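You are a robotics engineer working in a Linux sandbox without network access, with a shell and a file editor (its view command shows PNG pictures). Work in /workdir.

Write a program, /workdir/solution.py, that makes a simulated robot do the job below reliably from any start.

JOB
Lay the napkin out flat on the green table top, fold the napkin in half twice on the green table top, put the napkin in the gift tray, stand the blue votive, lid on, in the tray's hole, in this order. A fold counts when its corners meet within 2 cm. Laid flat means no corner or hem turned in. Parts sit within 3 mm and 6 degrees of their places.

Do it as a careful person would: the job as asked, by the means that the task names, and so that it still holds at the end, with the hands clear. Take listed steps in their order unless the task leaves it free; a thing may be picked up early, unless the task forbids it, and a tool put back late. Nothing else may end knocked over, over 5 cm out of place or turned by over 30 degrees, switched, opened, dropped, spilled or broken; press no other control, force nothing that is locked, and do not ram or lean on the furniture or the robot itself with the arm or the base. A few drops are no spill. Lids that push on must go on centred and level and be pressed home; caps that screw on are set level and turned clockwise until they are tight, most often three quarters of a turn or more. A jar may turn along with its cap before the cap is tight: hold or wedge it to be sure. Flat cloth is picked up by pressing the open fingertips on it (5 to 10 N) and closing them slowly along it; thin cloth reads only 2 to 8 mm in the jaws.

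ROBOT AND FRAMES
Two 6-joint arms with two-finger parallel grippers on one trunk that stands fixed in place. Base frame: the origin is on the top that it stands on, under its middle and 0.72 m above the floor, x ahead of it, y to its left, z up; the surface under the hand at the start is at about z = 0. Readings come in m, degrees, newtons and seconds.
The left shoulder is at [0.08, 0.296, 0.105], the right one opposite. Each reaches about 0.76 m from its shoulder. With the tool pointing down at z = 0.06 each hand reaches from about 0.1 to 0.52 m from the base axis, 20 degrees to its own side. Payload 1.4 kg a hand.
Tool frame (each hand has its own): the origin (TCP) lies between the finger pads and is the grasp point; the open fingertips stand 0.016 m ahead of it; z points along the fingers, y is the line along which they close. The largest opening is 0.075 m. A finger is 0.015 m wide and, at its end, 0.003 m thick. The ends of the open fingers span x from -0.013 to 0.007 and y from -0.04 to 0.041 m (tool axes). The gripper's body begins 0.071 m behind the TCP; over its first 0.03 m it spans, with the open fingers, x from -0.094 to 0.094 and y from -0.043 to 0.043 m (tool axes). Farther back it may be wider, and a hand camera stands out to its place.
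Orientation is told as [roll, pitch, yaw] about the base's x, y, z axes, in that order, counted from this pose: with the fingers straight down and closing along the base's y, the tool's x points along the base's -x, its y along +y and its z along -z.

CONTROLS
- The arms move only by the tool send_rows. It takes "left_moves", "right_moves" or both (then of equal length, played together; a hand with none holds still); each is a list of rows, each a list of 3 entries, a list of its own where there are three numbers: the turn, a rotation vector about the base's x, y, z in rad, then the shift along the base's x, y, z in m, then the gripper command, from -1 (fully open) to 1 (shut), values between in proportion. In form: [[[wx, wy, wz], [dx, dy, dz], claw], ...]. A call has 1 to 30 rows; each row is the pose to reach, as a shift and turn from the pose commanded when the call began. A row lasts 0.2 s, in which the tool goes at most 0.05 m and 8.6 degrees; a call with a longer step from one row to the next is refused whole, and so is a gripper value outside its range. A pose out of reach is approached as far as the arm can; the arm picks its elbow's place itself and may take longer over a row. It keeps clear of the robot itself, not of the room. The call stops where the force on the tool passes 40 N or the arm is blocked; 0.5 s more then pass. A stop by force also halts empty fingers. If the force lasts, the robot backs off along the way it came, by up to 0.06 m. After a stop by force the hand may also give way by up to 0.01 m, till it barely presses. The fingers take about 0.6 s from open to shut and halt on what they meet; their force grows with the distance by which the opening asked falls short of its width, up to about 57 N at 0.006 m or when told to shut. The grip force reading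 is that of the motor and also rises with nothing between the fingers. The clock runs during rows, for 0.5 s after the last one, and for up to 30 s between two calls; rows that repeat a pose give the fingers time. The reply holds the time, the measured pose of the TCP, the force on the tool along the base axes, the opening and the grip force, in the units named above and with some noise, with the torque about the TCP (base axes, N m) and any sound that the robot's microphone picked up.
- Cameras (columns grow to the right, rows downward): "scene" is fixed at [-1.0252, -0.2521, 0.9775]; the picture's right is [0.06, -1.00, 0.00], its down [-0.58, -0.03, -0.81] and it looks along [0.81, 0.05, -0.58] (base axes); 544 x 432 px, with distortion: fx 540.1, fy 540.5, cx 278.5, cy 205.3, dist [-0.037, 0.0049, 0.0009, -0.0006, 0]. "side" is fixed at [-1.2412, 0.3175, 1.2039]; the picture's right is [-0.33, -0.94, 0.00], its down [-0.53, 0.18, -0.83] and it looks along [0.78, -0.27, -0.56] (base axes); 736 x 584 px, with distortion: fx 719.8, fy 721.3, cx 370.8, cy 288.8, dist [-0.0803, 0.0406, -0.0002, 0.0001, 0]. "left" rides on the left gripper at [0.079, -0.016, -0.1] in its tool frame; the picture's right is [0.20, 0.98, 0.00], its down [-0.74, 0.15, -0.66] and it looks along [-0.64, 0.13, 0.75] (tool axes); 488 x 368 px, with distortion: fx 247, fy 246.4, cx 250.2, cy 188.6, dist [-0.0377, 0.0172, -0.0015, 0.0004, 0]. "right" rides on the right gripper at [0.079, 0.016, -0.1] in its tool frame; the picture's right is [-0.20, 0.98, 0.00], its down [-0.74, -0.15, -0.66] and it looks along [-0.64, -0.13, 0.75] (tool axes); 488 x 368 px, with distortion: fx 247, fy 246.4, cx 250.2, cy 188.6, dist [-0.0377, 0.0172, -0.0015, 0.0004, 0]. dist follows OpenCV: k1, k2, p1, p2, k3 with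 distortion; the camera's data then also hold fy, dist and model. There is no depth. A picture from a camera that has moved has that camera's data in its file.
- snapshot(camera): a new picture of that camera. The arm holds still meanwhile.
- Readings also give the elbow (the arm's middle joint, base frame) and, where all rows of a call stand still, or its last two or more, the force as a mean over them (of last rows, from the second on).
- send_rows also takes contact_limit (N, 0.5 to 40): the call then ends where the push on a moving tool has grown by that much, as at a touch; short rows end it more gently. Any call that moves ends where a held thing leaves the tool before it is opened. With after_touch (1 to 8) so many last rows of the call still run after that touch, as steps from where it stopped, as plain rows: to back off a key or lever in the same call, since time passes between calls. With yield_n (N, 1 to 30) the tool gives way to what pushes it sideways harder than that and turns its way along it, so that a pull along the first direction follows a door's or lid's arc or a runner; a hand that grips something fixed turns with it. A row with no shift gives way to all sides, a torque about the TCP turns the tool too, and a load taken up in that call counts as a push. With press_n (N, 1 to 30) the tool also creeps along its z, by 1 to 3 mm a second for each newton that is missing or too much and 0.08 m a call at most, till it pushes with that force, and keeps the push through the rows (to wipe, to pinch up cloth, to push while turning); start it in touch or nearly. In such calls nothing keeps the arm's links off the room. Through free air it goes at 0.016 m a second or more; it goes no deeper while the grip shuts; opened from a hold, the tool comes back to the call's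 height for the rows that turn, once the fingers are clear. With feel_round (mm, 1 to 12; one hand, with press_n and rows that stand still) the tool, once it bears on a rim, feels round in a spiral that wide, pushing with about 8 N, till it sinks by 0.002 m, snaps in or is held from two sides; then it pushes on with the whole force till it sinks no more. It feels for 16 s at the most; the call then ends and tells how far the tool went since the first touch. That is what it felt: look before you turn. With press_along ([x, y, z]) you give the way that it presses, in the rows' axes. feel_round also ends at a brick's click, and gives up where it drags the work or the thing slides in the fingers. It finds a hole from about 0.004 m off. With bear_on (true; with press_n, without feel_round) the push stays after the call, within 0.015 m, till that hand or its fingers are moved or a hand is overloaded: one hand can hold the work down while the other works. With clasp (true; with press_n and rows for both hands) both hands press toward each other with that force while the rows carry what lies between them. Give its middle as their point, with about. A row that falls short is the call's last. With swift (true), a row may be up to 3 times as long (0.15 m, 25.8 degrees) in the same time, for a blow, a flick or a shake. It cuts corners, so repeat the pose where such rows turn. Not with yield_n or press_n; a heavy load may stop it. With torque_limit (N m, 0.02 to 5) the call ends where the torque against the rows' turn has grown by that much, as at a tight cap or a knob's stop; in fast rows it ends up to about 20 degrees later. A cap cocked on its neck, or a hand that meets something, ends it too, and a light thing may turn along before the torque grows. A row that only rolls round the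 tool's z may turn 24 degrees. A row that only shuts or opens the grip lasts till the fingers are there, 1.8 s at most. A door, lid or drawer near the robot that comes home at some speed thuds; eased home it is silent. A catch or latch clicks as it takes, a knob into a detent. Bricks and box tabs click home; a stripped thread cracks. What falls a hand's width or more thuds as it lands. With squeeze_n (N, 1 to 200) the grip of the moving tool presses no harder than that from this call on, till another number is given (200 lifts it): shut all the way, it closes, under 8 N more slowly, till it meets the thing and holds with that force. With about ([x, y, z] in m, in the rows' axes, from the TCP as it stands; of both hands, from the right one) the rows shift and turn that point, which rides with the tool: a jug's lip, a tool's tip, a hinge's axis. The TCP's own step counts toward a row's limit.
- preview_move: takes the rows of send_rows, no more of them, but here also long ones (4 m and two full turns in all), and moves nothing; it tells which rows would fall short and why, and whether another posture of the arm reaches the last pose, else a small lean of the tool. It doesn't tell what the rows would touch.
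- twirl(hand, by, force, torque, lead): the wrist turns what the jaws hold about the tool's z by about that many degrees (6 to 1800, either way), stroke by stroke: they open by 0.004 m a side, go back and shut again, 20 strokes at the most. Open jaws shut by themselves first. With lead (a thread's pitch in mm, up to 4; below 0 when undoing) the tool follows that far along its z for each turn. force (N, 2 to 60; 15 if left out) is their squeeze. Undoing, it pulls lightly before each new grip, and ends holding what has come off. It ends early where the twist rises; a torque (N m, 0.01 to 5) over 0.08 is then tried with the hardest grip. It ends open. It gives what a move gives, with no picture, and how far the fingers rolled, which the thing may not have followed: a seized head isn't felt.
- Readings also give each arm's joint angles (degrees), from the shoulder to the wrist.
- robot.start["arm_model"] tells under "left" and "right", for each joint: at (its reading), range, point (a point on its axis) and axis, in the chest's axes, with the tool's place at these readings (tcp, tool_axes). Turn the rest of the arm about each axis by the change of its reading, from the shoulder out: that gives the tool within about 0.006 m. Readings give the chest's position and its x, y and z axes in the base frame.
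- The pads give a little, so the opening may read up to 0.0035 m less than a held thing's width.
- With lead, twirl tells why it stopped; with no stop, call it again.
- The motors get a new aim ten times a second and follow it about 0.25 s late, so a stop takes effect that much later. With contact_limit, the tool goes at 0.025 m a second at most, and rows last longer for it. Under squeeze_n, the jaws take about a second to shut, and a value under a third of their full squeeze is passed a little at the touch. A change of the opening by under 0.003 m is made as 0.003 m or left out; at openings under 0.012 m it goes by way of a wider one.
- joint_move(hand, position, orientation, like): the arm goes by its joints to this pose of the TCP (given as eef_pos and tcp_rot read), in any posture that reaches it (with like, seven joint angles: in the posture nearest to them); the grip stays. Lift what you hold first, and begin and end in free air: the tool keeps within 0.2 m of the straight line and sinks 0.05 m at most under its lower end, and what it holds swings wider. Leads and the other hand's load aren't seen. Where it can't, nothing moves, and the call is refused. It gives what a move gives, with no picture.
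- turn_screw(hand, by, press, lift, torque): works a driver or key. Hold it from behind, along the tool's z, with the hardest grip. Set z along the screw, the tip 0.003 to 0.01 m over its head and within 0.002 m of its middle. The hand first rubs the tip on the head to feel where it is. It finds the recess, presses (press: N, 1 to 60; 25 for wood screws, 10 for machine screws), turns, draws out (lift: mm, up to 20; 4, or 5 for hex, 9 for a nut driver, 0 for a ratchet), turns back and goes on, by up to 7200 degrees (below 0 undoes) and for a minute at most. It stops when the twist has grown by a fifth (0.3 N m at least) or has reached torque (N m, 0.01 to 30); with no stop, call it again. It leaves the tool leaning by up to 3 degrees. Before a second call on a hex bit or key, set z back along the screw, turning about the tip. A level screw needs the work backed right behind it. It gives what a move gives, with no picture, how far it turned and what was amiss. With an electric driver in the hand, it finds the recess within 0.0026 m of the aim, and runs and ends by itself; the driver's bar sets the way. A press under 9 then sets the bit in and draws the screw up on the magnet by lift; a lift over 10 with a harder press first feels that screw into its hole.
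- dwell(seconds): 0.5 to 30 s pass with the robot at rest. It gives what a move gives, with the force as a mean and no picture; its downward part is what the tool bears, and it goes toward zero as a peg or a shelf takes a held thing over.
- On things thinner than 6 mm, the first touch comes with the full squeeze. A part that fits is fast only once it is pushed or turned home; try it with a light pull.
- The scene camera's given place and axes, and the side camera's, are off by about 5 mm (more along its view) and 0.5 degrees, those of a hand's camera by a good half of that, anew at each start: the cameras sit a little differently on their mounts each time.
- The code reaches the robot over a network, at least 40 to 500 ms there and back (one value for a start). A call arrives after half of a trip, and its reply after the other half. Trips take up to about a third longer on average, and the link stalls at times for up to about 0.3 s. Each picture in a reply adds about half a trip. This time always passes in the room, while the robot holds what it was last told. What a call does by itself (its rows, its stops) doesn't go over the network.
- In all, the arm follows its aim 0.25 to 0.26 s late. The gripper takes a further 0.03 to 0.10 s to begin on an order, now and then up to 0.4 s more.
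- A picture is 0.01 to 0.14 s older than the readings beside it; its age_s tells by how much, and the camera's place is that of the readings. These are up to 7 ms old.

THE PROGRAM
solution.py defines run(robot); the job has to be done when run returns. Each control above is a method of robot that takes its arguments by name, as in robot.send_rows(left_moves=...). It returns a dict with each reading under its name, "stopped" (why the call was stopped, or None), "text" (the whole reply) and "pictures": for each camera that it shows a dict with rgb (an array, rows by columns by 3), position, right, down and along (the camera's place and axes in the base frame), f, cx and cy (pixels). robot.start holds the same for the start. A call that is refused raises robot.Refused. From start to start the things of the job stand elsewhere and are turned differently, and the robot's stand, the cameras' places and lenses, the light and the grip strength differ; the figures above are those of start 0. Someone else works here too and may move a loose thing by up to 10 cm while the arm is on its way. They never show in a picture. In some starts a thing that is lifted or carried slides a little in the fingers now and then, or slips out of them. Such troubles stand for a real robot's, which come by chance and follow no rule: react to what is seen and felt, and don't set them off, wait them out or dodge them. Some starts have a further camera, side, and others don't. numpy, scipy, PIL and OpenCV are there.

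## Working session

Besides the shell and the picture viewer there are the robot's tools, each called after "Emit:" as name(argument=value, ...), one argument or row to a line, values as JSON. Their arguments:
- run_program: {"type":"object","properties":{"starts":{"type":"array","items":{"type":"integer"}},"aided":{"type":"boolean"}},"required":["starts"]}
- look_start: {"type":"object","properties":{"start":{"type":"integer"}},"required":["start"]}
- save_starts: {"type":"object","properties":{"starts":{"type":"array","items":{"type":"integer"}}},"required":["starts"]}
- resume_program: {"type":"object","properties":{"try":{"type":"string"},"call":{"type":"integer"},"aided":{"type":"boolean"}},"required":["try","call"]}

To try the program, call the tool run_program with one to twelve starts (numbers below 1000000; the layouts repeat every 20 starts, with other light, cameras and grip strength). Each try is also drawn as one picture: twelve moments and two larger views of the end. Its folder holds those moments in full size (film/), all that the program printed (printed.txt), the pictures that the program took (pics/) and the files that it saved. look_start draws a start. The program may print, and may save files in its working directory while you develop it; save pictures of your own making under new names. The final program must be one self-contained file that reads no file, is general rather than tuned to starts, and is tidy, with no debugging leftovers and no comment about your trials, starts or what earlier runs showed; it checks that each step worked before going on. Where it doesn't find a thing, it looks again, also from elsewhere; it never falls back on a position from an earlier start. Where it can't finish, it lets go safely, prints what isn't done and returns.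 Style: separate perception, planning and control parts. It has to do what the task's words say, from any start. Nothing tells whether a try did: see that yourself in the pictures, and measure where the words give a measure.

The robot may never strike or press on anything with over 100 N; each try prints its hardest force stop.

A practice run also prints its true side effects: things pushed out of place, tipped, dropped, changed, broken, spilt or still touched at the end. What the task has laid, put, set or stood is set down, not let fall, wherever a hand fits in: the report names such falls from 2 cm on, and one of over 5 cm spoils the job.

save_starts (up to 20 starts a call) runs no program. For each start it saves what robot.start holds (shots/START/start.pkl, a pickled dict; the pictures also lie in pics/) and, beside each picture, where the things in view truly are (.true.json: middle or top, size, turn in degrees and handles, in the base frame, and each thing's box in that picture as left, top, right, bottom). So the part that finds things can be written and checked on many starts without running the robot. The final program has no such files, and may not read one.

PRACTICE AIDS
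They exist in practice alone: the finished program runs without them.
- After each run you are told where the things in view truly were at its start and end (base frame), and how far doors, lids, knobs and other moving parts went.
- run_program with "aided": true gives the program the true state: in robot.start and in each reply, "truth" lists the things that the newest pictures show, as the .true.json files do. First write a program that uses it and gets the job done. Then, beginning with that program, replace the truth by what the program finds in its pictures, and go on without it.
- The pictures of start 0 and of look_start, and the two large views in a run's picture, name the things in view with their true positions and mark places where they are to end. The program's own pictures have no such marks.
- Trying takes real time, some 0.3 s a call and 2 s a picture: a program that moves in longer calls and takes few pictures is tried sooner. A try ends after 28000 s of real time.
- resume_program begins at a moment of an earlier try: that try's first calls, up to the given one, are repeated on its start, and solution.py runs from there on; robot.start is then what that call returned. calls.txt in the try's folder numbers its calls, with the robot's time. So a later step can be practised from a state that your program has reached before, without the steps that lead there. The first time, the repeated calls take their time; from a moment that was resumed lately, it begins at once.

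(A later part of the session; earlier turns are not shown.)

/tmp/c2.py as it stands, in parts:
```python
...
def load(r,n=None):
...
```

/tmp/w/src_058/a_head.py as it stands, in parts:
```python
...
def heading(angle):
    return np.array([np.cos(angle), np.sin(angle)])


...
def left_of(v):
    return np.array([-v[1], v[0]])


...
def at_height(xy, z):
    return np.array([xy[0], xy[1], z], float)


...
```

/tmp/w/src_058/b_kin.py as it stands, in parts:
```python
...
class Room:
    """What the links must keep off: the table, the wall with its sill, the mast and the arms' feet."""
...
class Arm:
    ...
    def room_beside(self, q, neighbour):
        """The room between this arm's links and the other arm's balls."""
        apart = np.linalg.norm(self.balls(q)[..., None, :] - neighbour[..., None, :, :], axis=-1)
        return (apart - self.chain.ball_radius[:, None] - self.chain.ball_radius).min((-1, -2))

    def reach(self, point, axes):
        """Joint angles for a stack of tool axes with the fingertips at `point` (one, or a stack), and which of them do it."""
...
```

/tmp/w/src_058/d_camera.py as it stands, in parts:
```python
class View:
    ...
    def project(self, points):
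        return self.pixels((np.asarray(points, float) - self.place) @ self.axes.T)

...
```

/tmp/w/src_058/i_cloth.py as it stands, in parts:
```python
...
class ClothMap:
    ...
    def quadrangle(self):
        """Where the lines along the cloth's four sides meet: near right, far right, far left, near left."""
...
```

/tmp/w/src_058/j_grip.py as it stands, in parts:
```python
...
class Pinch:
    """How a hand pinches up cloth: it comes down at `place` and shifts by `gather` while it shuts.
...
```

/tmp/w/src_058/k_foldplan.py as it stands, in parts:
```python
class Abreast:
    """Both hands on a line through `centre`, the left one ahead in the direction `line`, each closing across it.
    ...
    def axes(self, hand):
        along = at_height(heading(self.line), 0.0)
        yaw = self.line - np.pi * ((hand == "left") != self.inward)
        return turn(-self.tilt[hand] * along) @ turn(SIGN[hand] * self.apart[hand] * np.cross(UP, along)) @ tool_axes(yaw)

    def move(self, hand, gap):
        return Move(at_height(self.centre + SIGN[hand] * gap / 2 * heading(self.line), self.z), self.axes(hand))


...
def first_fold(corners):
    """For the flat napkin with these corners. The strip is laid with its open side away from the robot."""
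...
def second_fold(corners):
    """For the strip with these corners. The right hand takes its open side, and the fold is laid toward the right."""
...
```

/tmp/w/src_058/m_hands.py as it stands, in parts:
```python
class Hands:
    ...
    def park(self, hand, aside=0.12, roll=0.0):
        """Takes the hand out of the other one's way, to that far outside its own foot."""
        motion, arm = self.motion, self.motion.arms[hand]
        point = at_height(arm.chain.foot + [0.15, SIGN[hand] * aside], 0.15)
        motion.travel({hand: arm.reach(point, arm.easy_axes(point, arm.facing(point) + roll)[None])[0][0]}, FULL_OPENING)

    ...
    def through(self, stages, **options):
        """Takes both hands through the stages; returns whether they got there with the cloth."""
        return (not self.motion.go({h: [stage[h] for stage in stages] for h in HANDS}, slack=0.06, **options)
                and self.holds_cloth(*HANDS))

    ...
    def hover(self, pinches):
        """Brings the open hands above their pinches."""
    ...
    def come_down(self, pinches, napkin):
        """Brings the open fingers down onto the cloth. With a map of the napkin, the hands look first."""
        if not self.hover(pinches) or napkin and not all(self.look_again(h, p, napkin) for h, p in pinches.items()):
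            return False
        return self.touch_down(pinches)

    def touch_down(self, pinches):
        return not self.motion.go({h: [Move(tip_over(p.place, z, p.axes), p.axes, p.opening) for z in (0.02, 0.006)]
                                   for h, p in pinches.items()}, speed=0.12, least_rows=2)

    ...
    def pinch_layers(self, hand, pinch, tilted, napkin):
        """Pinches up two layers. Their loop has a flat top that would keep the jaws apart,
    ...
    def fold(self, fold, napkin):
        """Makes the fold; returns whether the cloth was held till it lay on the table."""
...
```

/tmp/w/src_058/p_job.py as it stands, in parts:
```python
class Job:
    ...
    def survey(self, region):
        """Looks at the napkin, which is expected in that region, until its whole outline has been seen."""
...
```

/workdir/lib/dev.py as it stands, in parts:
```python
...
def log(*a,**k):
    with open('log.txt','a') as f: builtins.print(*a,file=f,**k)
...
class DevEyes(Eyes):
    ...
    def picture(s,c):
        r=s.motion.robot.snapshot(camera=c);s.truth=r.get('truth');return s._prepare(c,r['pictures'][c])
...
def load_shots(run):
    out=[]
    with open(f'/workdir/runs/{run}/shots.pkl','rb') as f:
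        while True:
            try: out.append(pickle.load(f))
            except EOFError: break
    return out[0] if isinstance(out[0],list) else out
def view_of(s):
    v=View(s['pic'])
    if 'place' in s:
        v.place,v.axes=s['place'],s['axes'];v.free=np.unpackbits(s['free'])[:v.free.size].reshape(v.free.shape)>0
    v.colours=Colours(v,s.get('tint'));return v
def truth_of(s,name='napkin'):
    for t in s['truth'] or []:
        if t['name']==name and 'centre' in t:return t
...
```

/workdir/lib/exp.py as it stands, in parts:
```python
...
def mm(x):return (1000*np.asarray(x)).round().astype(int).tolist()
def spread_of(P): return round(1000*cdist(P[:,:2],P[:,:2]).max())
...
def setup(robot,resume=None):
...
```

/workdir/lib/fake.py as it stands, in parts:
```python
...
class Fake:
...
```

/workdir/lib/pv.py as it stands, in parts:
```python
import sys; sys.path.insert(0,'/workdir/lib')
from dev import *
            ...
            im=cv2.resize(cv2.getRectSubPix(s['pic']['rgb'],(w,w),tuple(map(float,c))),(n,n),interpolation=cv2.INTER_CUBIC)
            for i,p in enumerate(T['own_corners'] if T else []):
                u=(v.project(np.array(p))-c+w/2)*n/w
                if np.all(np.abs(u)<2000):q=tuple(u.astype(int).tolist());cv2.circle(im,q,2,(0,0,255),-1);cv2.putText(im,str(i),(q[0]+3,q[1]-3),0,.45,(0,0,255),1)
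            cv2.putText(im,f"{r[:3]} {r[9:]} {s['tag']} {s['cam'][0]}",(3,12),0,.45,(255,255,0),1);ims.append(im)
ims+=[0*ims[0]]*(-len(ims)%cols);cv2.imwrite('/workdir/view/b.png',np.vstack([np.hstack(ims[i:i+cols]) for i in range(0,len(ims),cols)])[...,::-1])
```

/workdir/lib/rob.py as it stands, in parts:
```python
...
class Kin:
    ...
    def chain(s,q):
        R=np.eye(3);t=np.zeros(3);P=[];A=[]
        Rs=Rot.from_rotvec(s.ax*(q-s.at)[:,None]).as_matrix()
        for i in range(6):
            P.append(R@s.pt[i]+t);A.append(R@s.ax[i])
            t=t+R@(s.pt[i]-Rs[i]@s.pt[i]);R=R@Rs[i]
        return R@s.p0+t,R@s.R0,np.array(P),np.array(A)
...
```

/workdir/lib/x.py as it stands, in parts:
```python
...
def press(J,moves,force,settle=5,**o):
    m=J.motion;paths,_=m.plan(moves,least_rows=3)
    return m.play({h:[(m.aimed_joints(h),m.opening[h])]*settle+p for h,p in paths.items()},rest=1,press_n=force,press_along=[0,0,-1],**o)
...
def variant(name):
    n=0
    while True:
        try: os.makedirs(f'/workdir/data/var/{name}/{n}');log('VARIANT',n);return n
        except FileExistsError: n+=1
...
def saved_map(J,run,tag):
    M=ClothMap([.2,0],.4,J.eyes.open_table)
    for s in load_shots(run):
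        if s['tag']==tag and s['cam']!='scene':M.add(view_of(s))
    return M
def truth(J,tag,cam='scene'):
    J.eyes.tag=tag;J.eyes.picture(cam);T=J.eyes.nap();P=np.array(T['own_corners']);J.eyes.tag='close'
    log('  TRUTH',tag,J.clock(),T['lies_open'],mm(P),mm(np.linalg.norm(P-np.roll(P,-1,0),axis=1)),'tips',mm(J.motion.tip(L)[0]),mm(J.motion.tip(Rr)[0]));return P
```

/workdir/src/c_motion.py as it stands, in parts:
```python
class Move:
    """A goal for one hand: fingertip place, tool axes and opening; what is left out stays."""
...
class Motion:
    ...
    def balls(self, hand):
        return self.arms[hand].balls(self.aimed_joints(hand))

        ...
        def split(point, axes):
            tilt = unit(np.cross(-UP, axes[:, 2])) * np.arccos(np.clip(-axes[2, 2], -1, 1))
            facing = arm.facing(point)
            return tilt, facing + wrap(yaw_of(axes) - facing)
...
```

Emit:
resume_program(
  try="058_start114",
  call=59,
  aided=true,
)

```text
start 114: the program ran to its end; ended at 155 s after 17 calls; force stops 0; side effects: none; picture: runs/059_start114/film.png
truly, at the start (base frame, m): napkin middle [0.154, -0.04, 0.018], its own corners [[0.105, 0.036, 0.001], [0.201, 0.016, 0.006], [0.183, -0.106, 0.037], [0.167, 0.019, 0.046]], 22% lying open; green table top top [0.198, -0.32, 0.0], turned 90.0 degrees; gift tray top [0.21, -0.707, 0.005], turned 90.0 degrees; votive candle middle [0.025, -0.567, 0.027], turned -104.0 degrees; votive lid middle [0.026, -0.754, 0.015], turned -2.0 degrees; gift tray middle [0.21, -0.67, 0.014], turned -90.0 degrees; door lever middle [0.472, 0.561, 0.301], turned to -0.0 degrees (shut 0.0, open 40.0)
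truly, at the end (base frame, m): napkin middle [0.211, -0.007, 0.004], its own corners [[0.289, 0.153, 0.011], [0.287, 0.139, 0.001], [0.269, -0.17, 0.006], [0.284, -0.154, 0.007]], 50% lying open; green table top top [0.198, -0.32, 0.0], turned 90.0 degrees; gift tray top [0.21, -0.707, 0.005], turned 90.0 degrees; votive candle middle [0.025, -0.567, 0.027], turned -104.0 degrees; votive lid middle [0.026, -0.754, 0.015], turned -2.0 degrees
truly, parts that move: door lever turns from 0 (shut) to 40 (open) degrees: -0 at the start, -0 to -0 on the way, -0 at the end
```

```bash
cd /workdir; cat runs/059_start114/log.txt; python - <<'E'
import sys; sys.path.insert(0,'/workdir/lib')
from dev import *
S=load_shots('059_start114');ims=[]
for s in S:
    im=s['pic']['rgb'].copy();T=truth_of(s);v=view_of(s)
    for i,p in enumerate(T['own_corners']):
        u=v.project(np.array(p))
        if np.all(np.abs(u)<2000):q=tuple(u.astype(int).tolist());cv2.circle(im,q,2,(0,0,255),-1);cv2.putText(im,str(i),(q[0]+3,q[1]-3),0,.45,(0,0,255),1)
    cv2.putText(im,s['tag']+s['cam'],(3,12),0,.45,(255,255,0),1);ims.append(im[:300])
cv2.imwrite('view/b.png',np.vstack([np.hstack(ims[i::2]) for i in range(2)])[...,::-1])
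E
```

```text
[[58, -155], [366, -146], [379, 153], [69, 156]]
   pinch l t142 #3 [226, 136] lean -14 yaw -92 tip [227, 129, 4] 0.0015 OK
   pinch r t142 #3 [215, -132] lean -14 yaw 88 tip [215, -124, 5] 0.0018 OK
  TRUTH f1pinch t142 #5 0.88 [[373, 152, 11], [84, 154, 1], [82, -152, 4], [355, -156, 3]] [289, 306, 273, 309] tips [226, 129, 4] [215, -124, 5]
      aim [225, 129, 4] [215, -125, 5] 0.0015 0.0018
  TRUTH f1hang t146 #8 0.12 [[340, 148, 16], [309, 139, 6], [286, -160, 25], [334, -139, 18]] [34, 300, 53, 287] tips [312, 131, 157] [311, -130, 158]
      aim [313, 131, 160] [313, -131, 160] 0.0015 0.0018
  TRUTH f1laid t150 #11 0.49 [[290, 153, 11], [287, 139, 1], [268, -170, 6], [284, -154, 7]] [17, 310, 23, 307] tips [144, 130, 10] [144, -130, 11]
      aim [143, 130, 12] [143, -130, 12] 0.0015 0.0018
  TRUTH f1open t152 #14 0.5 [[289, 153, 11], [287, 139, 1], [269, -170, 6], [284, -154, 7]] [17, 310, 22, 307] tips [131, 131, 9] [132, -129, 10]
      aim [131, 130, 12] [131, -130, 12] 0.025 0.0253
  TRUTH f1up t154 #17 0.5 [[289, 153, 11], [287, 139, 1], [269, -170, 6], [284, -154, 7]] [17, 310, 22, 307] tips [105, 130, 70] [106, -130, 70]
      aim [106, 130, 72] [106, -130, 72] 0.025 0.0253
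```

View /workdir/view/b.png

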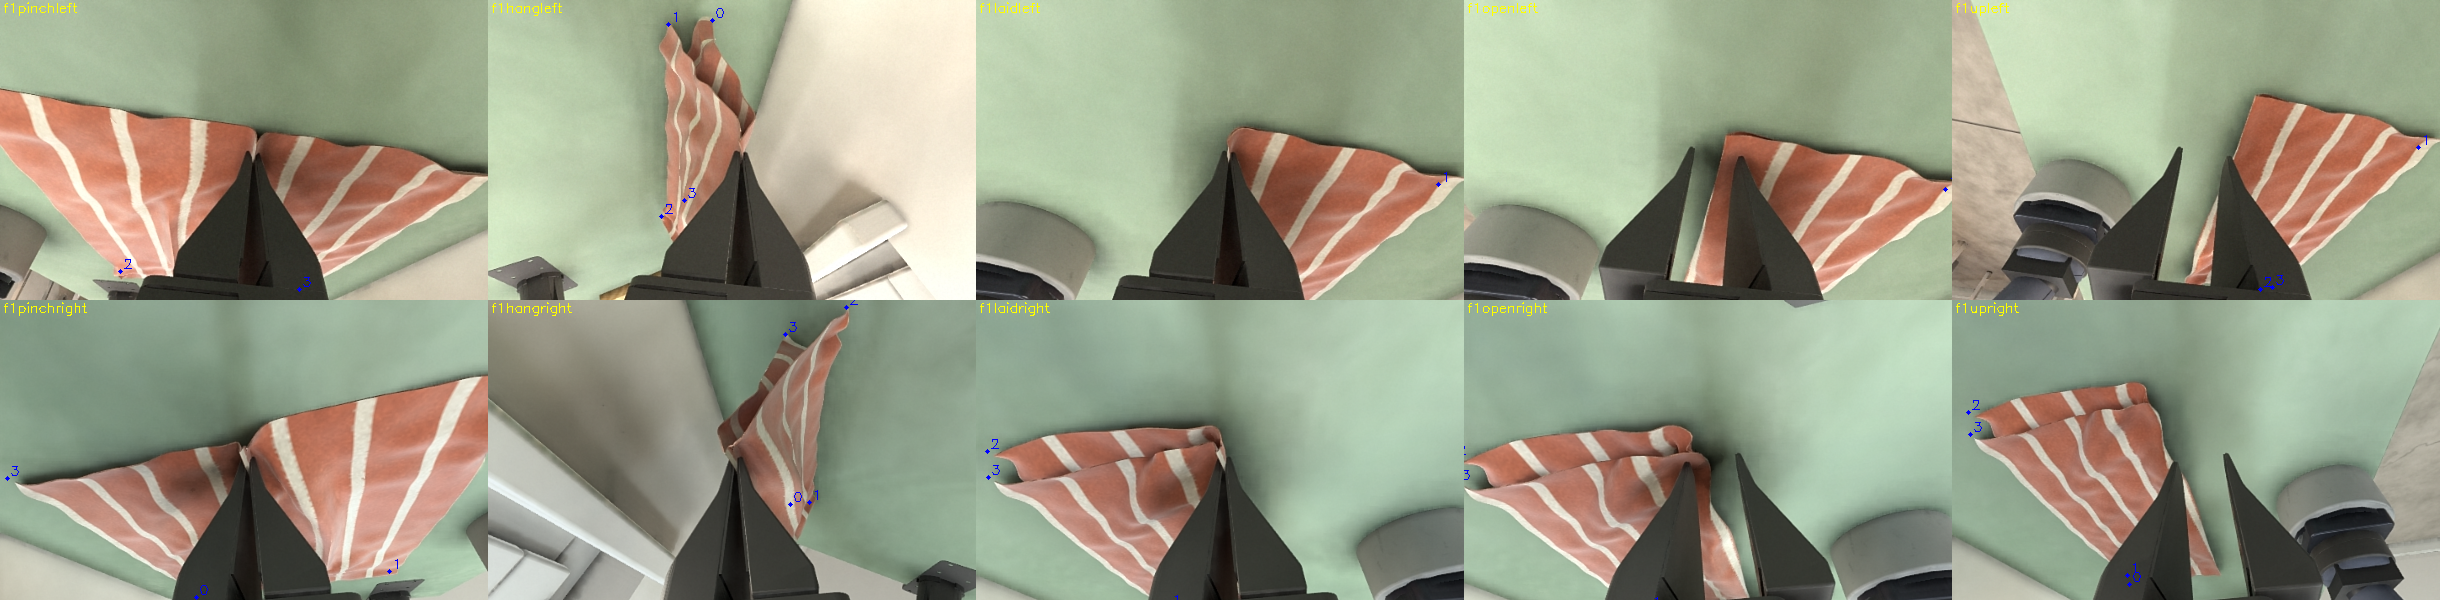

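```bash
cd /workdir; grep -h -i -E "pinch|TRUTH|gap" runs/042_start4/log.txt runs/044_start4/log.txt runs/054_start106/log.txt | cut -c1-170 | tail -32; cat > /tmp/w/t.py <<'E'
import sys;sys.path.insert(0,'/workdir/lib')
from fake import *
F=Fake(0);m=F.m
for a in m.arms.values():a.room=Room(.448,[x.chain.foot for x in m.arms.values()])
for cx in (.19,.22,.25):
  for lean in (0,4,8,11,14):
    st=Abreast([cx,0],np.pi/2,.004,lean);q={}
    for h in HANDS:
        mv=st.move(h,.276);qq,ok=m.arms[h].reach(mv.point,mv.axes[None]);q[h]=qq[0]
    print(cx,lean,ok,round(float(m.arms['left'].room_beside(q['left'],m.arms['right'].balls(q['right']))),3),np.degrees(q['left']).round())
E
python /tmp/w/t.py
```

```text
   pinch l t317 #13 [219, 143] lean -14 yaw -87 tip [222, 134, 4] 0.0016 OK
   pinch r t317 #13 [233, -132] lean -14 yaw 93 tip [230, -126, 4] 0.0016 OK
   pinch r t356 #27 [163, -45] lean 0 yaw 22 tip [163, -45, 4] 0.0016 OK
   pinch l t367 #31 [267, -4] lean 0 yaw -158 tip [269, -3, 3] 0.0026 OK
   pinch r t437 #55 [226, -271] lean 0 yaw -88 tip [248, -269, 3] 0.0032 OK
   pinch l t312 #11 [220, 144] lean -14 yaw -87 tip [223, 135, 4] 0.0016 OK
   pinch r t312 #11 [233, -132] lean -14 yaw 93 tip [230, -125, 4] 0.0016 OK
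   pinch r t356 #26 [260, 2] lean -4 yaw -1 tip [261, 3, 3] 0.0016 OK
   pinch l t367 #31 [143, 4] lean 0 yaw 179 tip [146, 5, 4] 0.002 OK
   pinch l t16 #9 [133, 62] lean -8 yaw -35 tip [130, 50, 6] 0.0023 OK
   pinch r t16 #9 [147, -123] lean 8 yaw -5 tip [137, -111, 4] 0.0021 OK
   pinch l t50 #24 [210, 68] lean 8 yaw -175 tip [226, 65, 3] 0.0017 OK
   pinch r t50 #24 [264, -54] lean -8 yaw 12 tip [257, -49, 2] 0.0017 OK
   pinch l t86 #38 [133, -66] lean 0 yaw -160 tip [139, -71, 5] 0.0015 OK
   pinch r t86 #38 [208, -147] lean 24 yaw -80 tip [200, -137, 3] 0.0017 OK
   pinch l t121 #52 [245, 117] lean -8 yaw -45 tip [241, 113, 2] 0.0017 OK
   pinch r t121 #52 [163, -27] lean 16 yaw -57 tip [173, -10, 4] 0.0017 OK
   pinch l t156 #67 [234, 17] lean 0 yaw -27 tip [224, 18, 3] 0.0017 OK
   pinch r t156 #67 [140, -84] lean 8 yaw 163 tip [162, -88, 4] 0.0019 OK
   pinch l t202 #84 [154, 79] lean 0 yaw 30 tip [160, 70, 4] 0.0015 FAIL
   pinch r t202 #84 [254, -141] lean 0 yaw 64 tip [239, -136, 1] 0.0 FAIL
   pinch l t223 #94 [142, 72] lean 0 yaw 23 tip [144, 68, 4] 0.0017 OK
   pinch r t223 #94 [259, -136] lean -8 yaw 25 tip [262, -121, 3] 0.0019 OK
   pinch l t260 #108 [219, 125] lean -14 yaw -97 tip [217, 122, 5] 0.0017 OK
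   pinch r t260 #108 [189, -134] lean -14 yaw 83 tip [189, -130, 6] 0.0017 OK
   pinch l t302 #127 [133, -1] lean 0 yaw 175 tip [138, -2, 6] 0.0023 OK
   pinch r t364 #154 [227, -272] lean 0 yaw -82 tip [250, -266, 2] 0.0027 OK
0.19 0 [ True] 0.001 [ 57.  -1. 131.  51.  90. -33.]
0.19 4 [ True] 0.029 [ 56.  -5. 133.  48.  88. -34.]
0.19 8 [ True] 0.058 [ 54.  -8. 136.  46.  85. -36.]
0.19 11 [ True] 0.08 [ 52. -11. 138.  44.  83. -37.]
0.19 14 [ True] 0.103 [ 51. -13. 140.  42.  81. -38.]
0.22 0 [ True] 0.009 [ 52.   3. 127.  51.  90. -38.]
0.22 4 [ True] 0.037 [ 50.  -1. 129.  48.  87. -40.]
0.22 8 [ True] 0.066 [ 48.  -4. 132.  46.  85. -42.]
0.22 11 [ True] 0.089 [ 46.  -6. 134.  44.  82. -43.]
0.22 14 [ True] 0.111 [ 45.  -8. 136.  42.  80. -44.]
0.25 0 [ True] 0.016 [ 47.   7. 122.  51.  90. -43.]
0.25 4 [ True] 0.044 [ 45.   4. 125.  49.  87. -45.]
0.25 8 [ True] 0.074 [ 43.   1. 127.  46.  84. -47.]
0.25 11 [ True] 0.096 [ 42.  -1. 129.  44.  82. -48.]
0.25 14 [ True] 0.119 [ 40.  -3. 131.  43.  79. -49.]
```

```bash
cd /workdir; cat > solution.py <<'E'
import sys; sys.path.insert(0,'/workdir/lib')
from x import *
def run(robot):
    J=setup(robot,'058_start114');m,H,e=J.motion,J.hands,J.eyes;J.diagnose=False
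    LEAN,OUT,TAUT,OP=[(7,.007,.008,.036),(7,.012,.016,.044),(5,.004,.002,.036)][variant('f1a')]
    def look(tag,both=True):
        e.tag=tag;both and e.picture(L);truth(J,tag,Rr);log('      aim',mm(m.aim(L)[0]),mm(m.aim(Rr)[0]),m.reply['left_opening'],m.reply['right_opening'])
    nap=saved_map(J,'058_start114','s3');fold=first_fold(nap.quadrangle())
    st=Abreast(fold.centre,fold.line,0,LEAN);P={h:Pinch(p.place,st.axes(h),OP) for h,p in fold.pinches.items()}
    H.come_down(P,None);log('down',mm(m.tip(L)[0]),mm(m.tip(Rr)[0]))
    H.press({h:[Move(m.aim(h)[0]+at_height(SIGN[h]*OUT*heading(fold.line),0),opening=OP*(1-s)) for s in(.5,1)] for h in HANDS},7,squeeze_n=52)
    look('f1pinch')
    gap=np.linalg.norm(P[L].place-P[Rr].place)+TAUT
    lift,lay=([{h:s.move(h,gap) for h in HANDS} for s in st] for st in (fold.lift,fold.lay))
    H.through(lift,speed=.13,rest=2);look('f1hang')
    H.through(lay,speed=.15)
    back=at_height(-heading(fold.trail),0)
    m.go({h:Move(m.aim(h)[0]+.012*back,opening=.025) for h in HANDS},least_rows=4)
    m.go({h:[Move(m.aim(h)[0]+.025*back+UP*z) for z in (.003,.06)] for h in HANDS},speed=.1);look('f1up')
E
cat > lib/fv.py <<'E'
import sys; sys.path.insert(0,'/workdir/lib')
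from dev import *
# usage: fv.py cols scale run[:tagprefix,...] ...   whole hand pictures, upright, with true corners
cols,sc=int(sys.argv[1]),float(sys.argv[2]);ims=[]
for a in sys.argv[3:]:
    r,_,sel=a.partition(':')
    for s in load_shots(r):
        if s['cam'] in HANDS and s['tag'].startswith(tuple(sel.split(','))):
            im=s['pic']['rgb'].copy();T=truth_of(s);v=view_of(s)
            for i,p in enumerate(T['own_corners'] if T else []):
                u=v.project(np.array(p))
                if np.all(np.abs(u)<2000):q=tuple(u.astype(int).tolist());cv2.circle(im,q,2,(0,0,255),-1);cv2.putText(im,str(i),(q[0]+3,q[1]-3),0,.45,(0,0,255),1)
            im=cv2.resize(im[:300],None,fx=sc,fy=sc,interpolation=cv2.INTER_AREA);cv2.putText(im,f"{r[:3]} {r[9:]} {s['tag']} {s['cam'][0]}",(3,12),0,.45,(255,255,0),1);ims.append(im)
ims+=[0*ims[0]]*(-len(ims)%cols);cv2.imwrite('/workdir/view/b.png',np.vstack([np.hstack(ims[i:i+cols]) for i in range(0,len(ims),cols)])[...,::-1])
E
```

```text
(no output)
```

Emit:
resume_program(
  try="058_start114",
  call=59,
  aided=true,
)

```text
start 114: the program ran to its end; ended at 152 s after 13 calls; force stops 0; side effects: none; picture: runs/060_start114/film.png
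truly, at the start (base frame, m): napkin middle [0.154, -0.04, 0.018], its own corners [[0.105, 0.036, 0.001], [0.201, 0.016, 0.006], [0.183, -0.106, 0.037], [0.167, 0.019, 0.046]], 22% lying open; green table top top [0.198, -0.32, 0.0], turned 90.0 degrees; gift tray top [0.21, -0.707, 0.005], turned 90.0 degrees; votive candle middle [0.025, -0.567, 0.027], turned -104.0 degrees; votive lid middle [0.026, -0.754, 0.015], turned -2.0 degrees; gift tray middle [0.21, -0.67, 0.014], turned -90.0 degrees; door lever middle [0.472, 0.561, 0.301], turned to -0.0 degrees (shut 0.0, open 40.0)
truly, at the end (base frame, m): napkin middle [0.215, -0.002, 0.003], its own corners [[0.29, 0.152, 0.016], [0.289, 0.149, 0.001], [0.289, -0.153, 0.006], [0.289, -0.151, 0.016]], 49% lying open; green table top top [0.198, -0.32, 0.0], turned 90.0 degrees; gift tray top [0.21, -0.707, 0.005], turned 90.0 degrees; votive candle middle [0.025, -0.567, 0.027], turned -104.0 degrees; votive lid middle [0.026, -0.754, 0.015], turned -2.0 degrees
truly, parts that move: door lever turns from 0 (shut) to 40 (open) degrees: -0 at the start, -0 to -0 on the way, -0 at the end
```

Emit:
resume_program(
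  try="058_start114",
  call=59,
  aided=true,
)

```text
start 114: the program ran to its end; ended at 153 s after 13 calls; force stops 0; side effects: none; picture: runs/061_start114/film.png
truly, at the start (base frame, m): napkin middle [0.154, -0.04, 0.018], its own corners [[0.105, 0.036, 0.001], [0.201, 0.016, 0.006], [0.183, -0.106, 0.037], [0.167, 0.019, 0.046]], 22% lying open; green table top top [0.198, -0.32, 0.0], turned 90.0 degrees; gift tray top [0.21, -0.707, 0.005], turned 90.0 degrees; votive candle middle [0.025, -0.567, 0.027], turned -104.0 degrees; votive lid middle [0.026, -0.754, 0.015], turned -2.0 degrees; gift tray middle [0.21, -0.67, 0.014], turned -90.0 degrees; door lever middle [0.472, 0.561, 0.301], turned to -0.0 degrees (shut 0.0, open 40.0)
truly, at the end (base frame, m): napkin middle [0.191, -0.005, 0.003], its own corners [[0.275, 0.152, 0.011], [0.265, 0.143, 0.001], [0.239, -0.167, 0.007], [0.266, -0.152, 0.015]], 50% lying open; green table top top [0.198, -0.32, 0.0], turned 90.0 degrees; gift tray top [0.21, -0.707, 0.005], turned 90.0 degrees; votive candle middle [0.025, -0.567, 0.027], turned -104.0 degrees; votive lid middle [0.026, -0.754, 0.015], turned -2.0 degrees
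truly, parts that move: door lever turns from 0 (shut) to 40 (open) degrees: -0 at the start, -0 to -0 on the way, -0 at the end
```

```bash
cd /workdir; cat runs/06[01]_start114/log.txt; python lib/fv.py 6 .8 060_start114 061_start114
```

```text
VARIANT 0
down [225, 132, 7] [215, -128, 8]
  TRUTH f1pinch t140 #5 0.9 [[371, 152, 10], [83, 158, 1], [70, -145, 4], [354, -156, 4]] [288, 303, 284, 309] tips [225, 136, 4] [214, -132, 4]
      aim [226, 139, 4] [215, -134, 4] 0.0018 0.0018
  TRUTH f1hang t144 #8 0.08 [[339, 145, 16], [310, 144, 8], [311, -149, 7], [332, -141, 19]] [30, 293, 25, 286] tips [312, 138, 157] [312, -139, 158]
      aim [313, 139, 160] [313, -139, 160] 0.0018 0.0018
  TRUTH f1up t151 #13 0.49 [[290, 152, 16], [289, 149, 1], [289, -153, 6], [289, -151, 16]] [15, 302, 10, 303] tips [105, 139, 70] [106, -140, 69]
      aim [106, 138, 72] [106, -138, 72] 0.0253 0.0248
VARIANT 1
down [225, 132, 7] [215, -128, 8]
  TRUTH f1pinch t142 #5 0.86 [[369, 152, 10], [94, 157, 1], [82, -147, 4], [355, -155, 3]] [275, 304, 273, 307] tips [226, 139, 4] [215, -135, 4]
      aim [226, 144, 4] [215, -139, 4] 0.0018 0.0018
  TRUTH f1hang t146 #8 0.1 [[334, 154, 24], [314, 142, 20], [294, -155, 29], [329, -136, 17]] [24, 298, 42, 290] tips [313, 140, 158] [312, -139, 158]
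      aim [313, 143, 160] [313, -143, 160] 0.0018 0.0018
  TRUTH f1up t153 #13 0.5 [[275, 152, 11], [265, 143, 1], [239, -167, 7], [266, -152, 15]] [17, 311, 32, 304] tips [105, 143, 71] [106, -143, 70]
      aim [106, 142, 72] [106, -142, 72] 0.025 0.025
```

View /workdir/view/b.png

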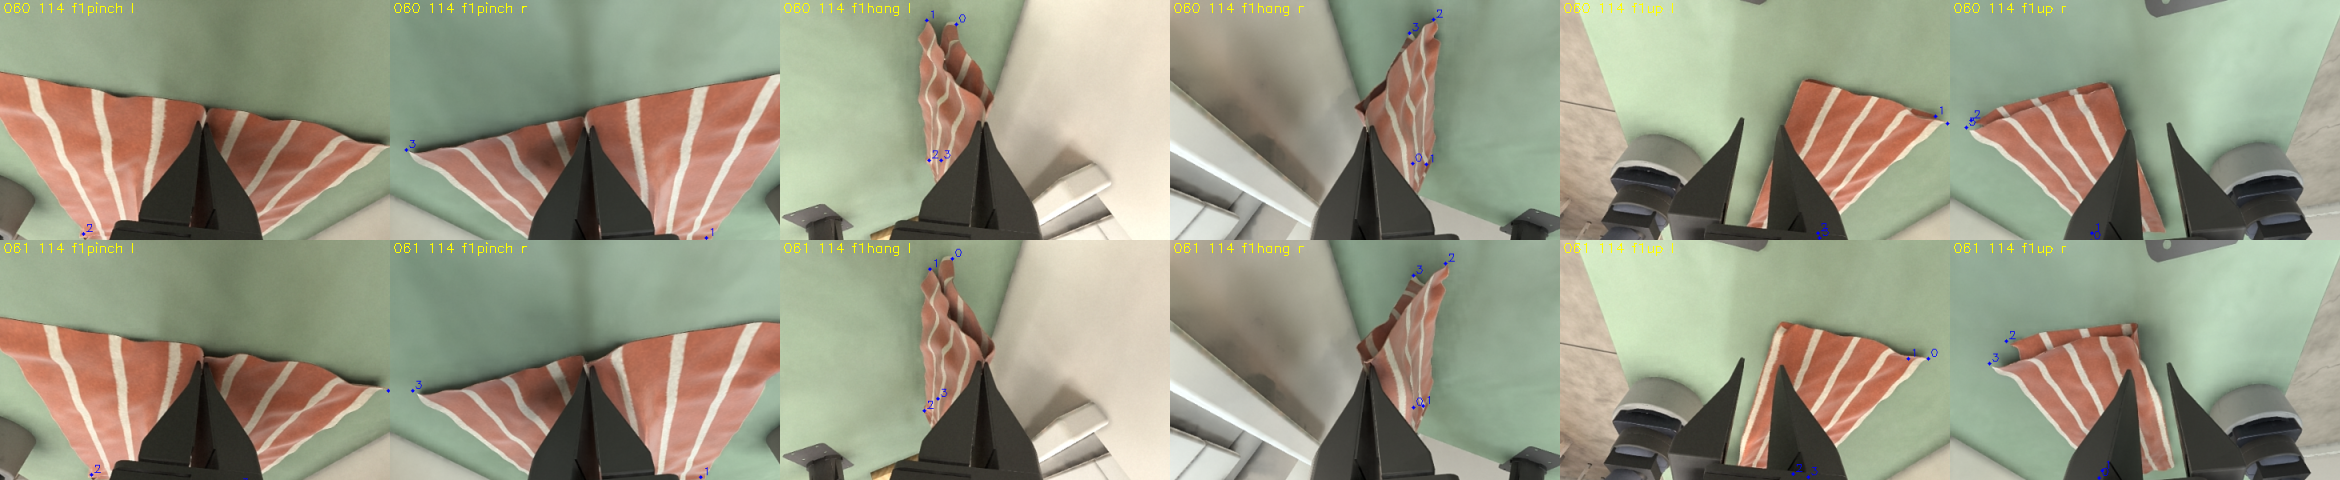

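```bash
cd /workdir; python - <<'E'
s=open('solution.py').read()
s=s.replace("LEAN,OUT,TAUT,OP=[(7,.007,.008,.036),(7,.012,.016,.044),(5,.004,.002,.036)][variant('f1a')]","LEAN,OUT,TAUT,OP,D=[(7,.007,.008,.056,.004),(7,.007,.008,.030,.004),(7,.007,.008,.056,-.004),(7,.007,.008,.030,-.004)][variant('f1b')]")
s=s.replace("Pinch(p.place,st.axes(h),OP)","Pinch(p.place+[SIGN[h]*D,0],st.axes(h),OP)")
open('solution.py','w').write(s)
E
```

```text
(no output)
```

Emit:
resume_program(
  try="058_start114",
  call=59,
  aided=true,
)

```text
start 114: the program ran to its end; ended at 153 s after 13 calls; force stops 0; side effects: none; picture: runs/062_start114/film.png
truly, at the start (base frame, m): napkin middle [0.154, -0.04, 0.018], its own corners [[0.105, 0.036, 0.001], [0.201, 0.016, 0.006], [0.183, -0.106, 0.037], [0.167, 0.019, 0.046]], 22% lying open; green table top top [0.198, -0.32, 0.0], turned 90.0 degrees; gift tray top [0.21, -0.707, 0.005], turned 90.0 degrees; votive candle middle [0.025, -0.567, 0.027], turned -104.0 degrees; votive lid middle [0.026, -0.754, 0.015], turned -2.0 degrees; gift tray middle [0.21, -0.67, 0.014], turned -90.0 degrees; door lever middle [0.472, 0.561, 0.301], turned to -0.0 degrees (shut 0.0, open 40.0)
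truly, at the end (base frame, m): napkin middle [0.199, -0.003, 0.003], its own corners [[0.267, 0.158, 0.015], [0.272, 0.147, 0.001], [0.266, -0.162, 0.007], [0.274, -0.149, 0.01]], 49% lying open; green table top top [0.198, -0.32, 0.0], turned 90.0 degrees; gift tray top [0.21, -0.707, 0.005], turned 90.0 degrees; votive candle middle [0.025, -0.567, 0.027], turned -104.0 degrees; votive lid middle [0.026, -0.754, 0.015], turned -2.0 degrees
truly, parts that move: door lever turns from 0 (shut) to 40 (open) degrees: -0 at the start, -0 to -0 on the way, -0 at the end
```

Emit:
resume_program(
  try="058_start114",
  call=59,
  aided=true,
)

```text
start 114: the program ran to its end; ended at 152 s after 13 calls; force stops 0; side effects: none; picture: runs/063_start114/film.png
truly, at the start (base frame, m): napkin middle [0.154, -0.04, 0.018], its own corners [[0.105, 0.036, 0.001], [0.201, 0.016, 0.006], [0.183, -0.106, 0.037], [0.167, 0.019, 0.046]], 22% lying open; green table top top [0.198, -0.32, 0.0], turned 90.0 degrees; gift tray top [0.21, -0.707, 0.005], turned 90.0 degrees; votive candle middle [0.025, -0.567, 0.027], turned -104.0 degrees; votive lid middle [0.026, -0.754, 0.015], turned -2.0 degrees; gift tray middle [0.21, -0.67, 0.014], turned -90.0 degrees; door lever middle [0.472, 0.561, 0.301], turned to -0.0 degrees (shut 0.0, open 40.0)
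truly, at the end (base frame, m): napkin middle [0.216, -0.002, 0.003], its own corners [[0.291, 0.152, 0.016], [0.289, 0.148, 0.001], [0.29, -0.144, 0.009], [0.29, -0.152, 0.009]], 49% lying open; green table top top [0.198, -0.32, 0.0], turned 90.0 degrees; gift tray top [0.21, -0.707, 0.005], turned 90.0 degrees; votive candle middle [0.025, -0.567, 0.027], turned -104.0 degrees; votive lid middle [0.026, -0.754, 0.015], turned -2.0 degrees
truly, parts that move: door lever turns from 0 (shut) to 40 (open) degrees: -0 at the start, -0 to -0 on the way, -0 at the end
```

```bash
cd /workdir; cat runs/06[23]_start114/log.txt; python lib/fv.py 6 .8 062_start114 063_start114
```

```text
VARIANT 0
down [229, 132, 7] [211, -128, 8]
  TRUTH f1pinch t142 #5 0.82 [[362, 151, 10], [97, 155, 1], [89, -150, 4], [343, -156, 3]] [265, 305, 254, 308] tips [228, 138, 3] [211, -132, 4]
      aim [230, 139, 3] [211, -134, 4] 0.0022 0.002
  TRUTH f1hang t146 #8 0.07 [[341, 152, 30], [311, 142, 19], [305, -158, 29], [332, -134, 25]] [33, 300, 36, 286] tips [312, 137, 158] [312, -137, 158]
      aim [313, 139, 160] [313, -139, 160] 0.0022 0.002
  TRUTH f1up t152 #13 0.49 [[267, 158, 15], [272, 147, 1], [266, -162, 7], [274, -149, 10]] [18, 309, 16, 307] tips [105, 139, 70] [106, -140, 69]
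      aim [106, 138, 72] [106, -138, 72] 0.025 0.0248
VARIANT 1
down [229, 132, 7] [211, -128, 8]
  TRUTH f1pinch t140 #5 0.9 [[373, 150, 10], [85, 159, 1], [67, -142, 3], [354, -157, 4]] [288, 302, 287, 308] tips [229, 136, 4] [211, -132, 4]
      aim [230, 139, 4] [211, -134, 4] 0.0018 0.0018
  TRUTH f1hang t144 #8 0.08 [[339, 148, 18], [314, 144, 9], [307, -149, 8], [330, -140, 18]] [27, 293, 27, 288] tips [312, 139, 157] [311, -139, 158]
      aim [313, 139, 160] [313, -139, 160] 0.0018 0.0018
  TRUTH f1up t151 #13 0.49 [[291, 152, 16], [289, 148, 1], [290, -144, 9], [290, -152, 9]] [16, 292, 8, 304] tips [105, 139, 70] [106, -140, 70]
      aim [106, 138, 72] [106, -138, 72] 0.0255 0.0245
```

View /workdir/view/b.png

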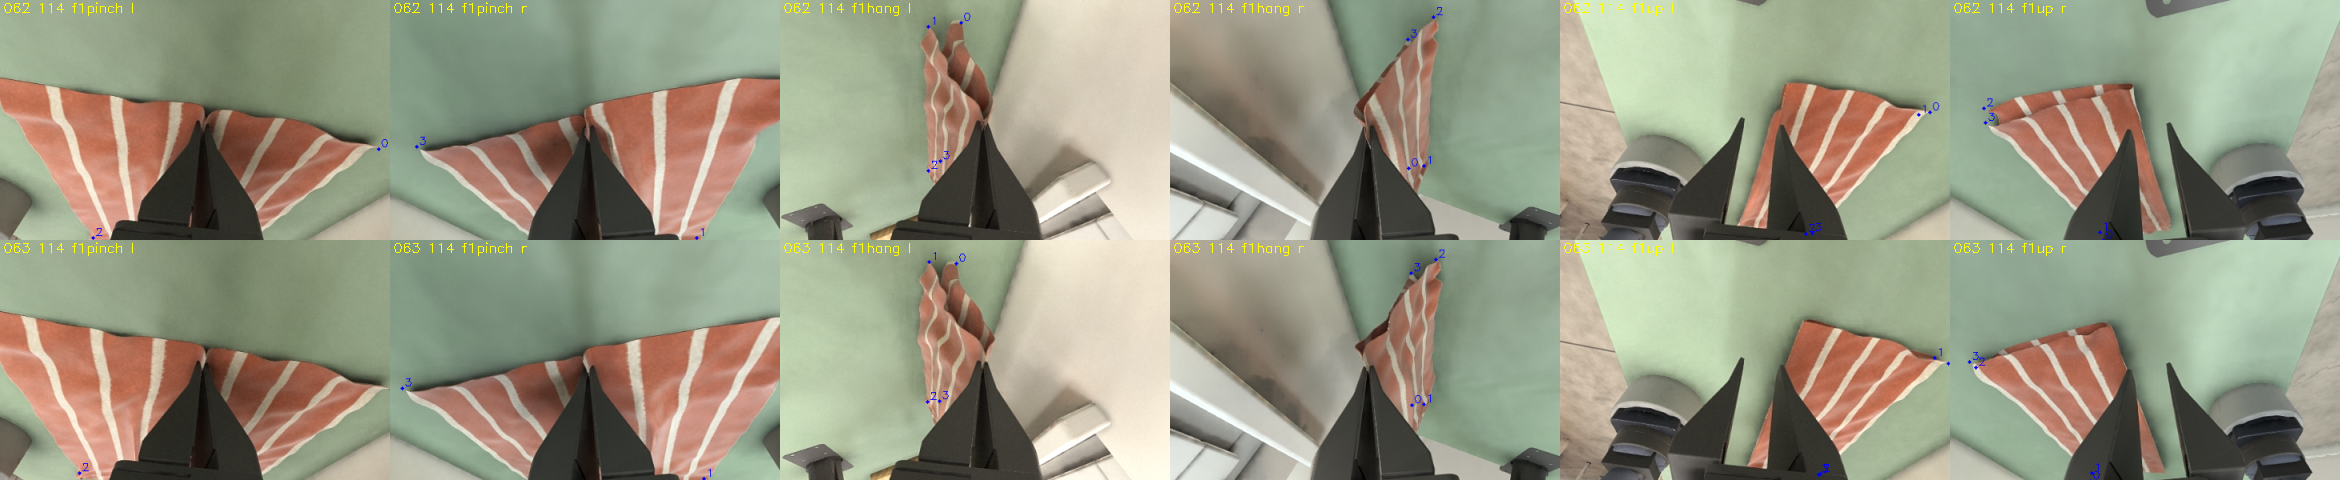

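```bash
cd /workdir
cp runs/058_start114/calib.pkl /tmp/w/calib114.pkl; tail -3 runs/060_start114/calls.txt; cat > solution.py <<'E'
import sys; sys.path.insert(0,'/workdir/lib')
from x import *
def run(robot):
    J=setup(robot,'058_start114');m,H,e=J.motion,J.hands,J.eyes;J.diagnose=False
    region=np.array([[x,y,0] for x in(.12,.21,.3) for y in np.linspace(-.165,.165,5)])
    nap=J.survey(region);pickle.dump(nap.quadrangle(),open('/workdir/data/quad114.pkl','wb'));log(mm(nap.quadrangle()))
    H.park("left", aside=-0.02, roll=-1.6);fold=second_fold(nap.quadrangle());H.hover({Rr:fold.pinches[Rr]});log('hovering',J.clock())
    exec(open('/workdir/lib/f2b.py').read(),globals());fold2b(J,nap.quadrangle(),.031,.031)
E
cat > lib/f2b.py <<'E'
def fold2b(J,quad,op_r,op_l,bias=0.,inset=.025,press=8,taut=.002,out=0.,pics=True):
    m,H,e=J.motion,J.hands,J.eyes
    def look(tag,*cams):
        e.tag=tag
        for c in cams[1:]:e.picture(c)
        truth(J,tag,cams[0]);log('      aim',mm(m.aim(L)[0]),mm(m.aim(Rr)[0]),m.reply['left_opening'],m.reply['right_opening'],m.reply['left_gripper_force'],m.reply['right_gripper_force'])
    fold=second_fold(quad);P=fold.pinches;across=heading(fold.line);along=-left_of(across)
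    P[Rr].opening,P[L].opening=op_r,op_l;P[Rr].place+=(inset-.025)*across
    for p in P.values():p.place+=(bias-.001)*along
    log('F2',op_r,op_l,bias,inset,press,taut,mm(P[Rr].place),mm(P[L].place))
    tilted=Abreast(fold.centre,fold.line,0.,-2,42,True).axes(Rr)
    H.touch_down({Rr:P[Rr]})
    H.press({Rr:[Move(opening=op_r*s) for s in(.5,0)]},press,squeeze_n=52);look('f2a',Rr)
    place=m.aim(Rr)[0];m.go({Rr:[Move(at_height(place,.007)),Move(at_height(place,.014),tilted)]})
    H.come_down({L:P[L]},None)
    H.press({L:[Move(m.aim(L)[0]+at_height(out*across,0),opening=op_l*s) for s in(.5,0)]},press,squeeze_n=52);look('f2b',L)
    gap=max(H.gap(),np.linalg.norm(P[L].place-P[Rr].place))+taut
    lift,lay=([{h:s.move(h,gap) for h in HANDS} for s in st] for st in (fold.lift,fold.lay))
    H.through(lift,speed=.13,rest=2);look('f2hang',L,Rr)
    H.through(lay,speed=.15)
    back=at_height(-heading(fold.trail),0)
    m.go({h:Move(m.aim(h)[0]+.012*back,opening=.025) for h in HANDS},least_rows=4)
    m.go({h:[Move(m.aim(h)[0]+.025*back+UP*z) for z in (.003,.06)] for h in HANDS},speed=.1);look('f2up',L,Rr)
    C=np.array(e.nap()['own_corners']);log('SPREAD',spread_of(C),mm(C-C.mean(0)))
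E
```

```text
70 150.9 s send_rows
71 151.1 s snapshot
72 151.7 s snapshot
```

Emit:
resume_program(
  try="060_start114",
  call=72,
  aided=true,
)

```text
start 114: the program ran to its end; ended at 199 s after 23 calls; force stops 0; side effects: none; picture: runs/064_start114/film.png
truly, at the start (base frame, m): napkin middle [0.154, -0.04, 0.018], its own corners [[0.105, 0.036, 0.001], [0.201, 0.016, 0.006], [0.183, -0.106, 0.037], [0.167, 0.019, 0.046]], 22% lying open; green table top top [0.198, -0.32, 0.0], turned 90.0 degrees; gift tray top [0.21, -0.707, 0.005], turned 90.0 degrees; votive candle middle [0.025, -0.567, 0.027], turned -104.0 degrees; votive lid middle [0.026, -0.754, 0.015], turned -2.0 degrees; gift tray middle [0.21, -0.67, 0.014], turned -90.0 degrees; door lever middle [0.472, 0.561, 0.301], turned to -0.0 degrees (shut 0.0, open 40.0)
truly, at the end (base frame, m): napkin middle [0.167, -0.042, 0.01], its own corners [[0.272, 0.016, 0.01], [0.139, 0.075, 0.004], [0.18, -0.046, 0.002], [0.245, 0.024, 0.001]], 30% lying open; green table top top [0.198, -0.32, 0.0], turned 90.0 degrees; gift tray top [0.21, -0.707, 0.005], turned 90.0 degrees; votive candle middle [0.025, -0.567, 0.027], turned -104.0 degrees; votive lid middle [0.026, -0.754, 0.015], turned -2.0 degrees
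truly, parts that move: door lever turns from 0 (shut) to 40 (open) degrees: -0 at the start, -0 to -0 on the way, -0 at the end
```

```bash
cd /workdir; cat runs/064_start114/log.txt; python lib/fv.py 6 .8 064_start114:f2
```

```text
SURVEY s0 t162 #5 views 3 area 0.51 [155, 310, 155, 325] 0.49 0.97O1:- 0.91O0:- 0.70W0:2 0.42W1:0
    true [[290, 152, 16], [289, 149, 1], [289, -153, 6], [289, -151, 16]] [15, 302, 10, 303] 305
[[136, -162], [291, -154], [288, 156], [133, 163]]
hovering t170 #7
F2 0.031 0.031 0.0 0.025 8 0.002 [264, 1] [151, 1]
  TRUTH f2a t176 #10 0.48 [[298, 137, 19], [292, 145, 3], [293, -146, 6], [297, -136, 13]] [19, 291, 13, 273] tips [236, 268, 153] [265, 3, 2]
      aim [236, 268, 153] [267, 0, 2] 0.075 0.0015 0.1 58.7
  TRUTH f2b t188 #15 0.46 [[290, 138, 16], [281, 146, 2], [289, -149, 6], [293, -138, 12]] [18, 295, 13, 276] tips [158, -2, 5] [268, 2, 9]
      aim [151, 1, 5] [267, 1, 14] 0.0015 0.0015 59.3 59.3
  TRUTH f2hang t191 #18 0.15 [[282, 91, 31], [182, 121, 4], [193, -3, 7], [263, 41, 19]] [108, 125, 84, 55] tips [145, 63, 165] [253, 56, 166]
      aim [141, 64, 170] [256, 55, 170] 0.0015 0.0015 59.1 59.4
  TRUTH f2up t198 #23 0.3 [[272, 16, 10], [139, 75, 4], [180, -46, 2], [245, 24, 1]] [146, 128, 96, 30] tips [127, -143, 67] [241, -150, 68]
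      aim [127, -143, 75] [242, -151, 74] 0.025 0.0253 0.0 0.0
SPREAD 145 [[63, -1, 6], [-70, 58, 0], [-29, -63, -2], [36, 7, -3]]
```

View /workdir/view/b.png

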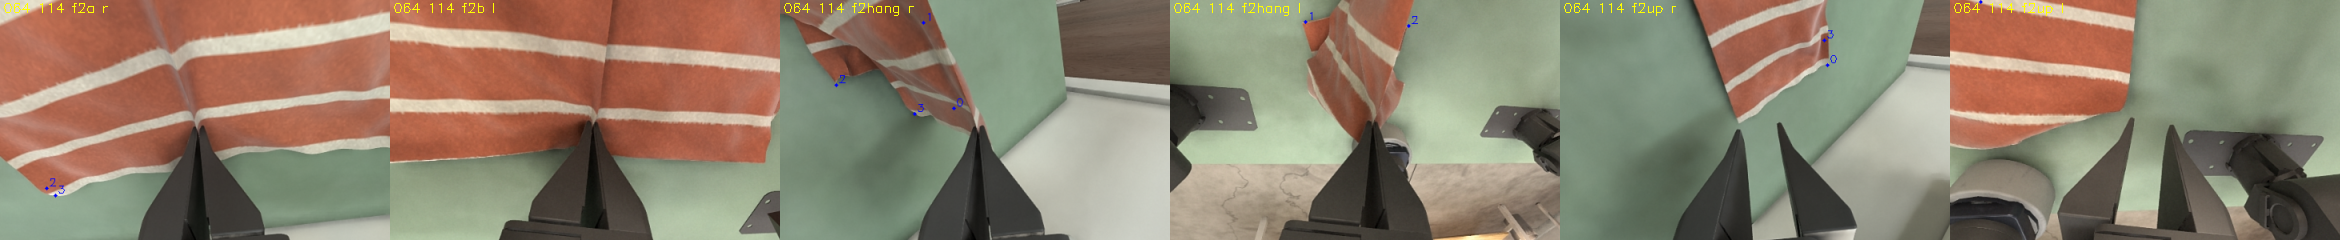

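```bash
cd /workdir; python - <<'E'
s=open('lib/f2b.py').read()
s=s.replace("pics=True","layers=False")
s=s.replace("""    H.touch_down({Rr:P[Rr]})
    H.press({Rr:[Move(opening=op_r*s) for s in(.5,0)]},press,squeeze_n=52);look('f2a',Rr)
    place=m.aim(Rr)[0];m.go({Rr:[Move(at_height(place,.007)),Move(at_height(place,.014),tilted)]})
""","""    if layers:
        H.come_down,old=(lambda p,n:H.touch_down(p)),H.come_down;H.pinch_layers(Rr,P[Rr],tilted,None);H.come_down=old;look('f2a',Rr)
    else:
        H.touch_down({Rr:P[Rr]})
        H.press({Rr:[Move(opening=op_r*s) for s in(.5,0)]},press,squeeze_n=52);look('f2a',Rr)
        place=m.aim(Rr)[0];m.go({Rr:[Move(at_height(place,.007)),Move(at_height(place,.014),tilted)]})
""")
open('lib/f2b.py','w').write(s)
E
cat > solution.py <<'E'
import sys; sys.path.insert(0,'/workdir/lib')
from x import *
def run(robot):
    J=setup(robot,'058_start114');m,H,e=J.motion,J.hands,J.eyes;J.diagnose=False
    exec(open('/workdir/lib/f2b.py').read(),globals());quad=pickle.load(open('/workdir/data/quad114.pkl','rb'))
    fold2b(J,quad,**[dict(op_r=.044,op_l=.054,bias=.001,layers=True),dict(op_r=.052,op_l=.031),dict(op_r=.060,op_l=.052)][variant('f2c')])
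E
```

```text
(no output)
```

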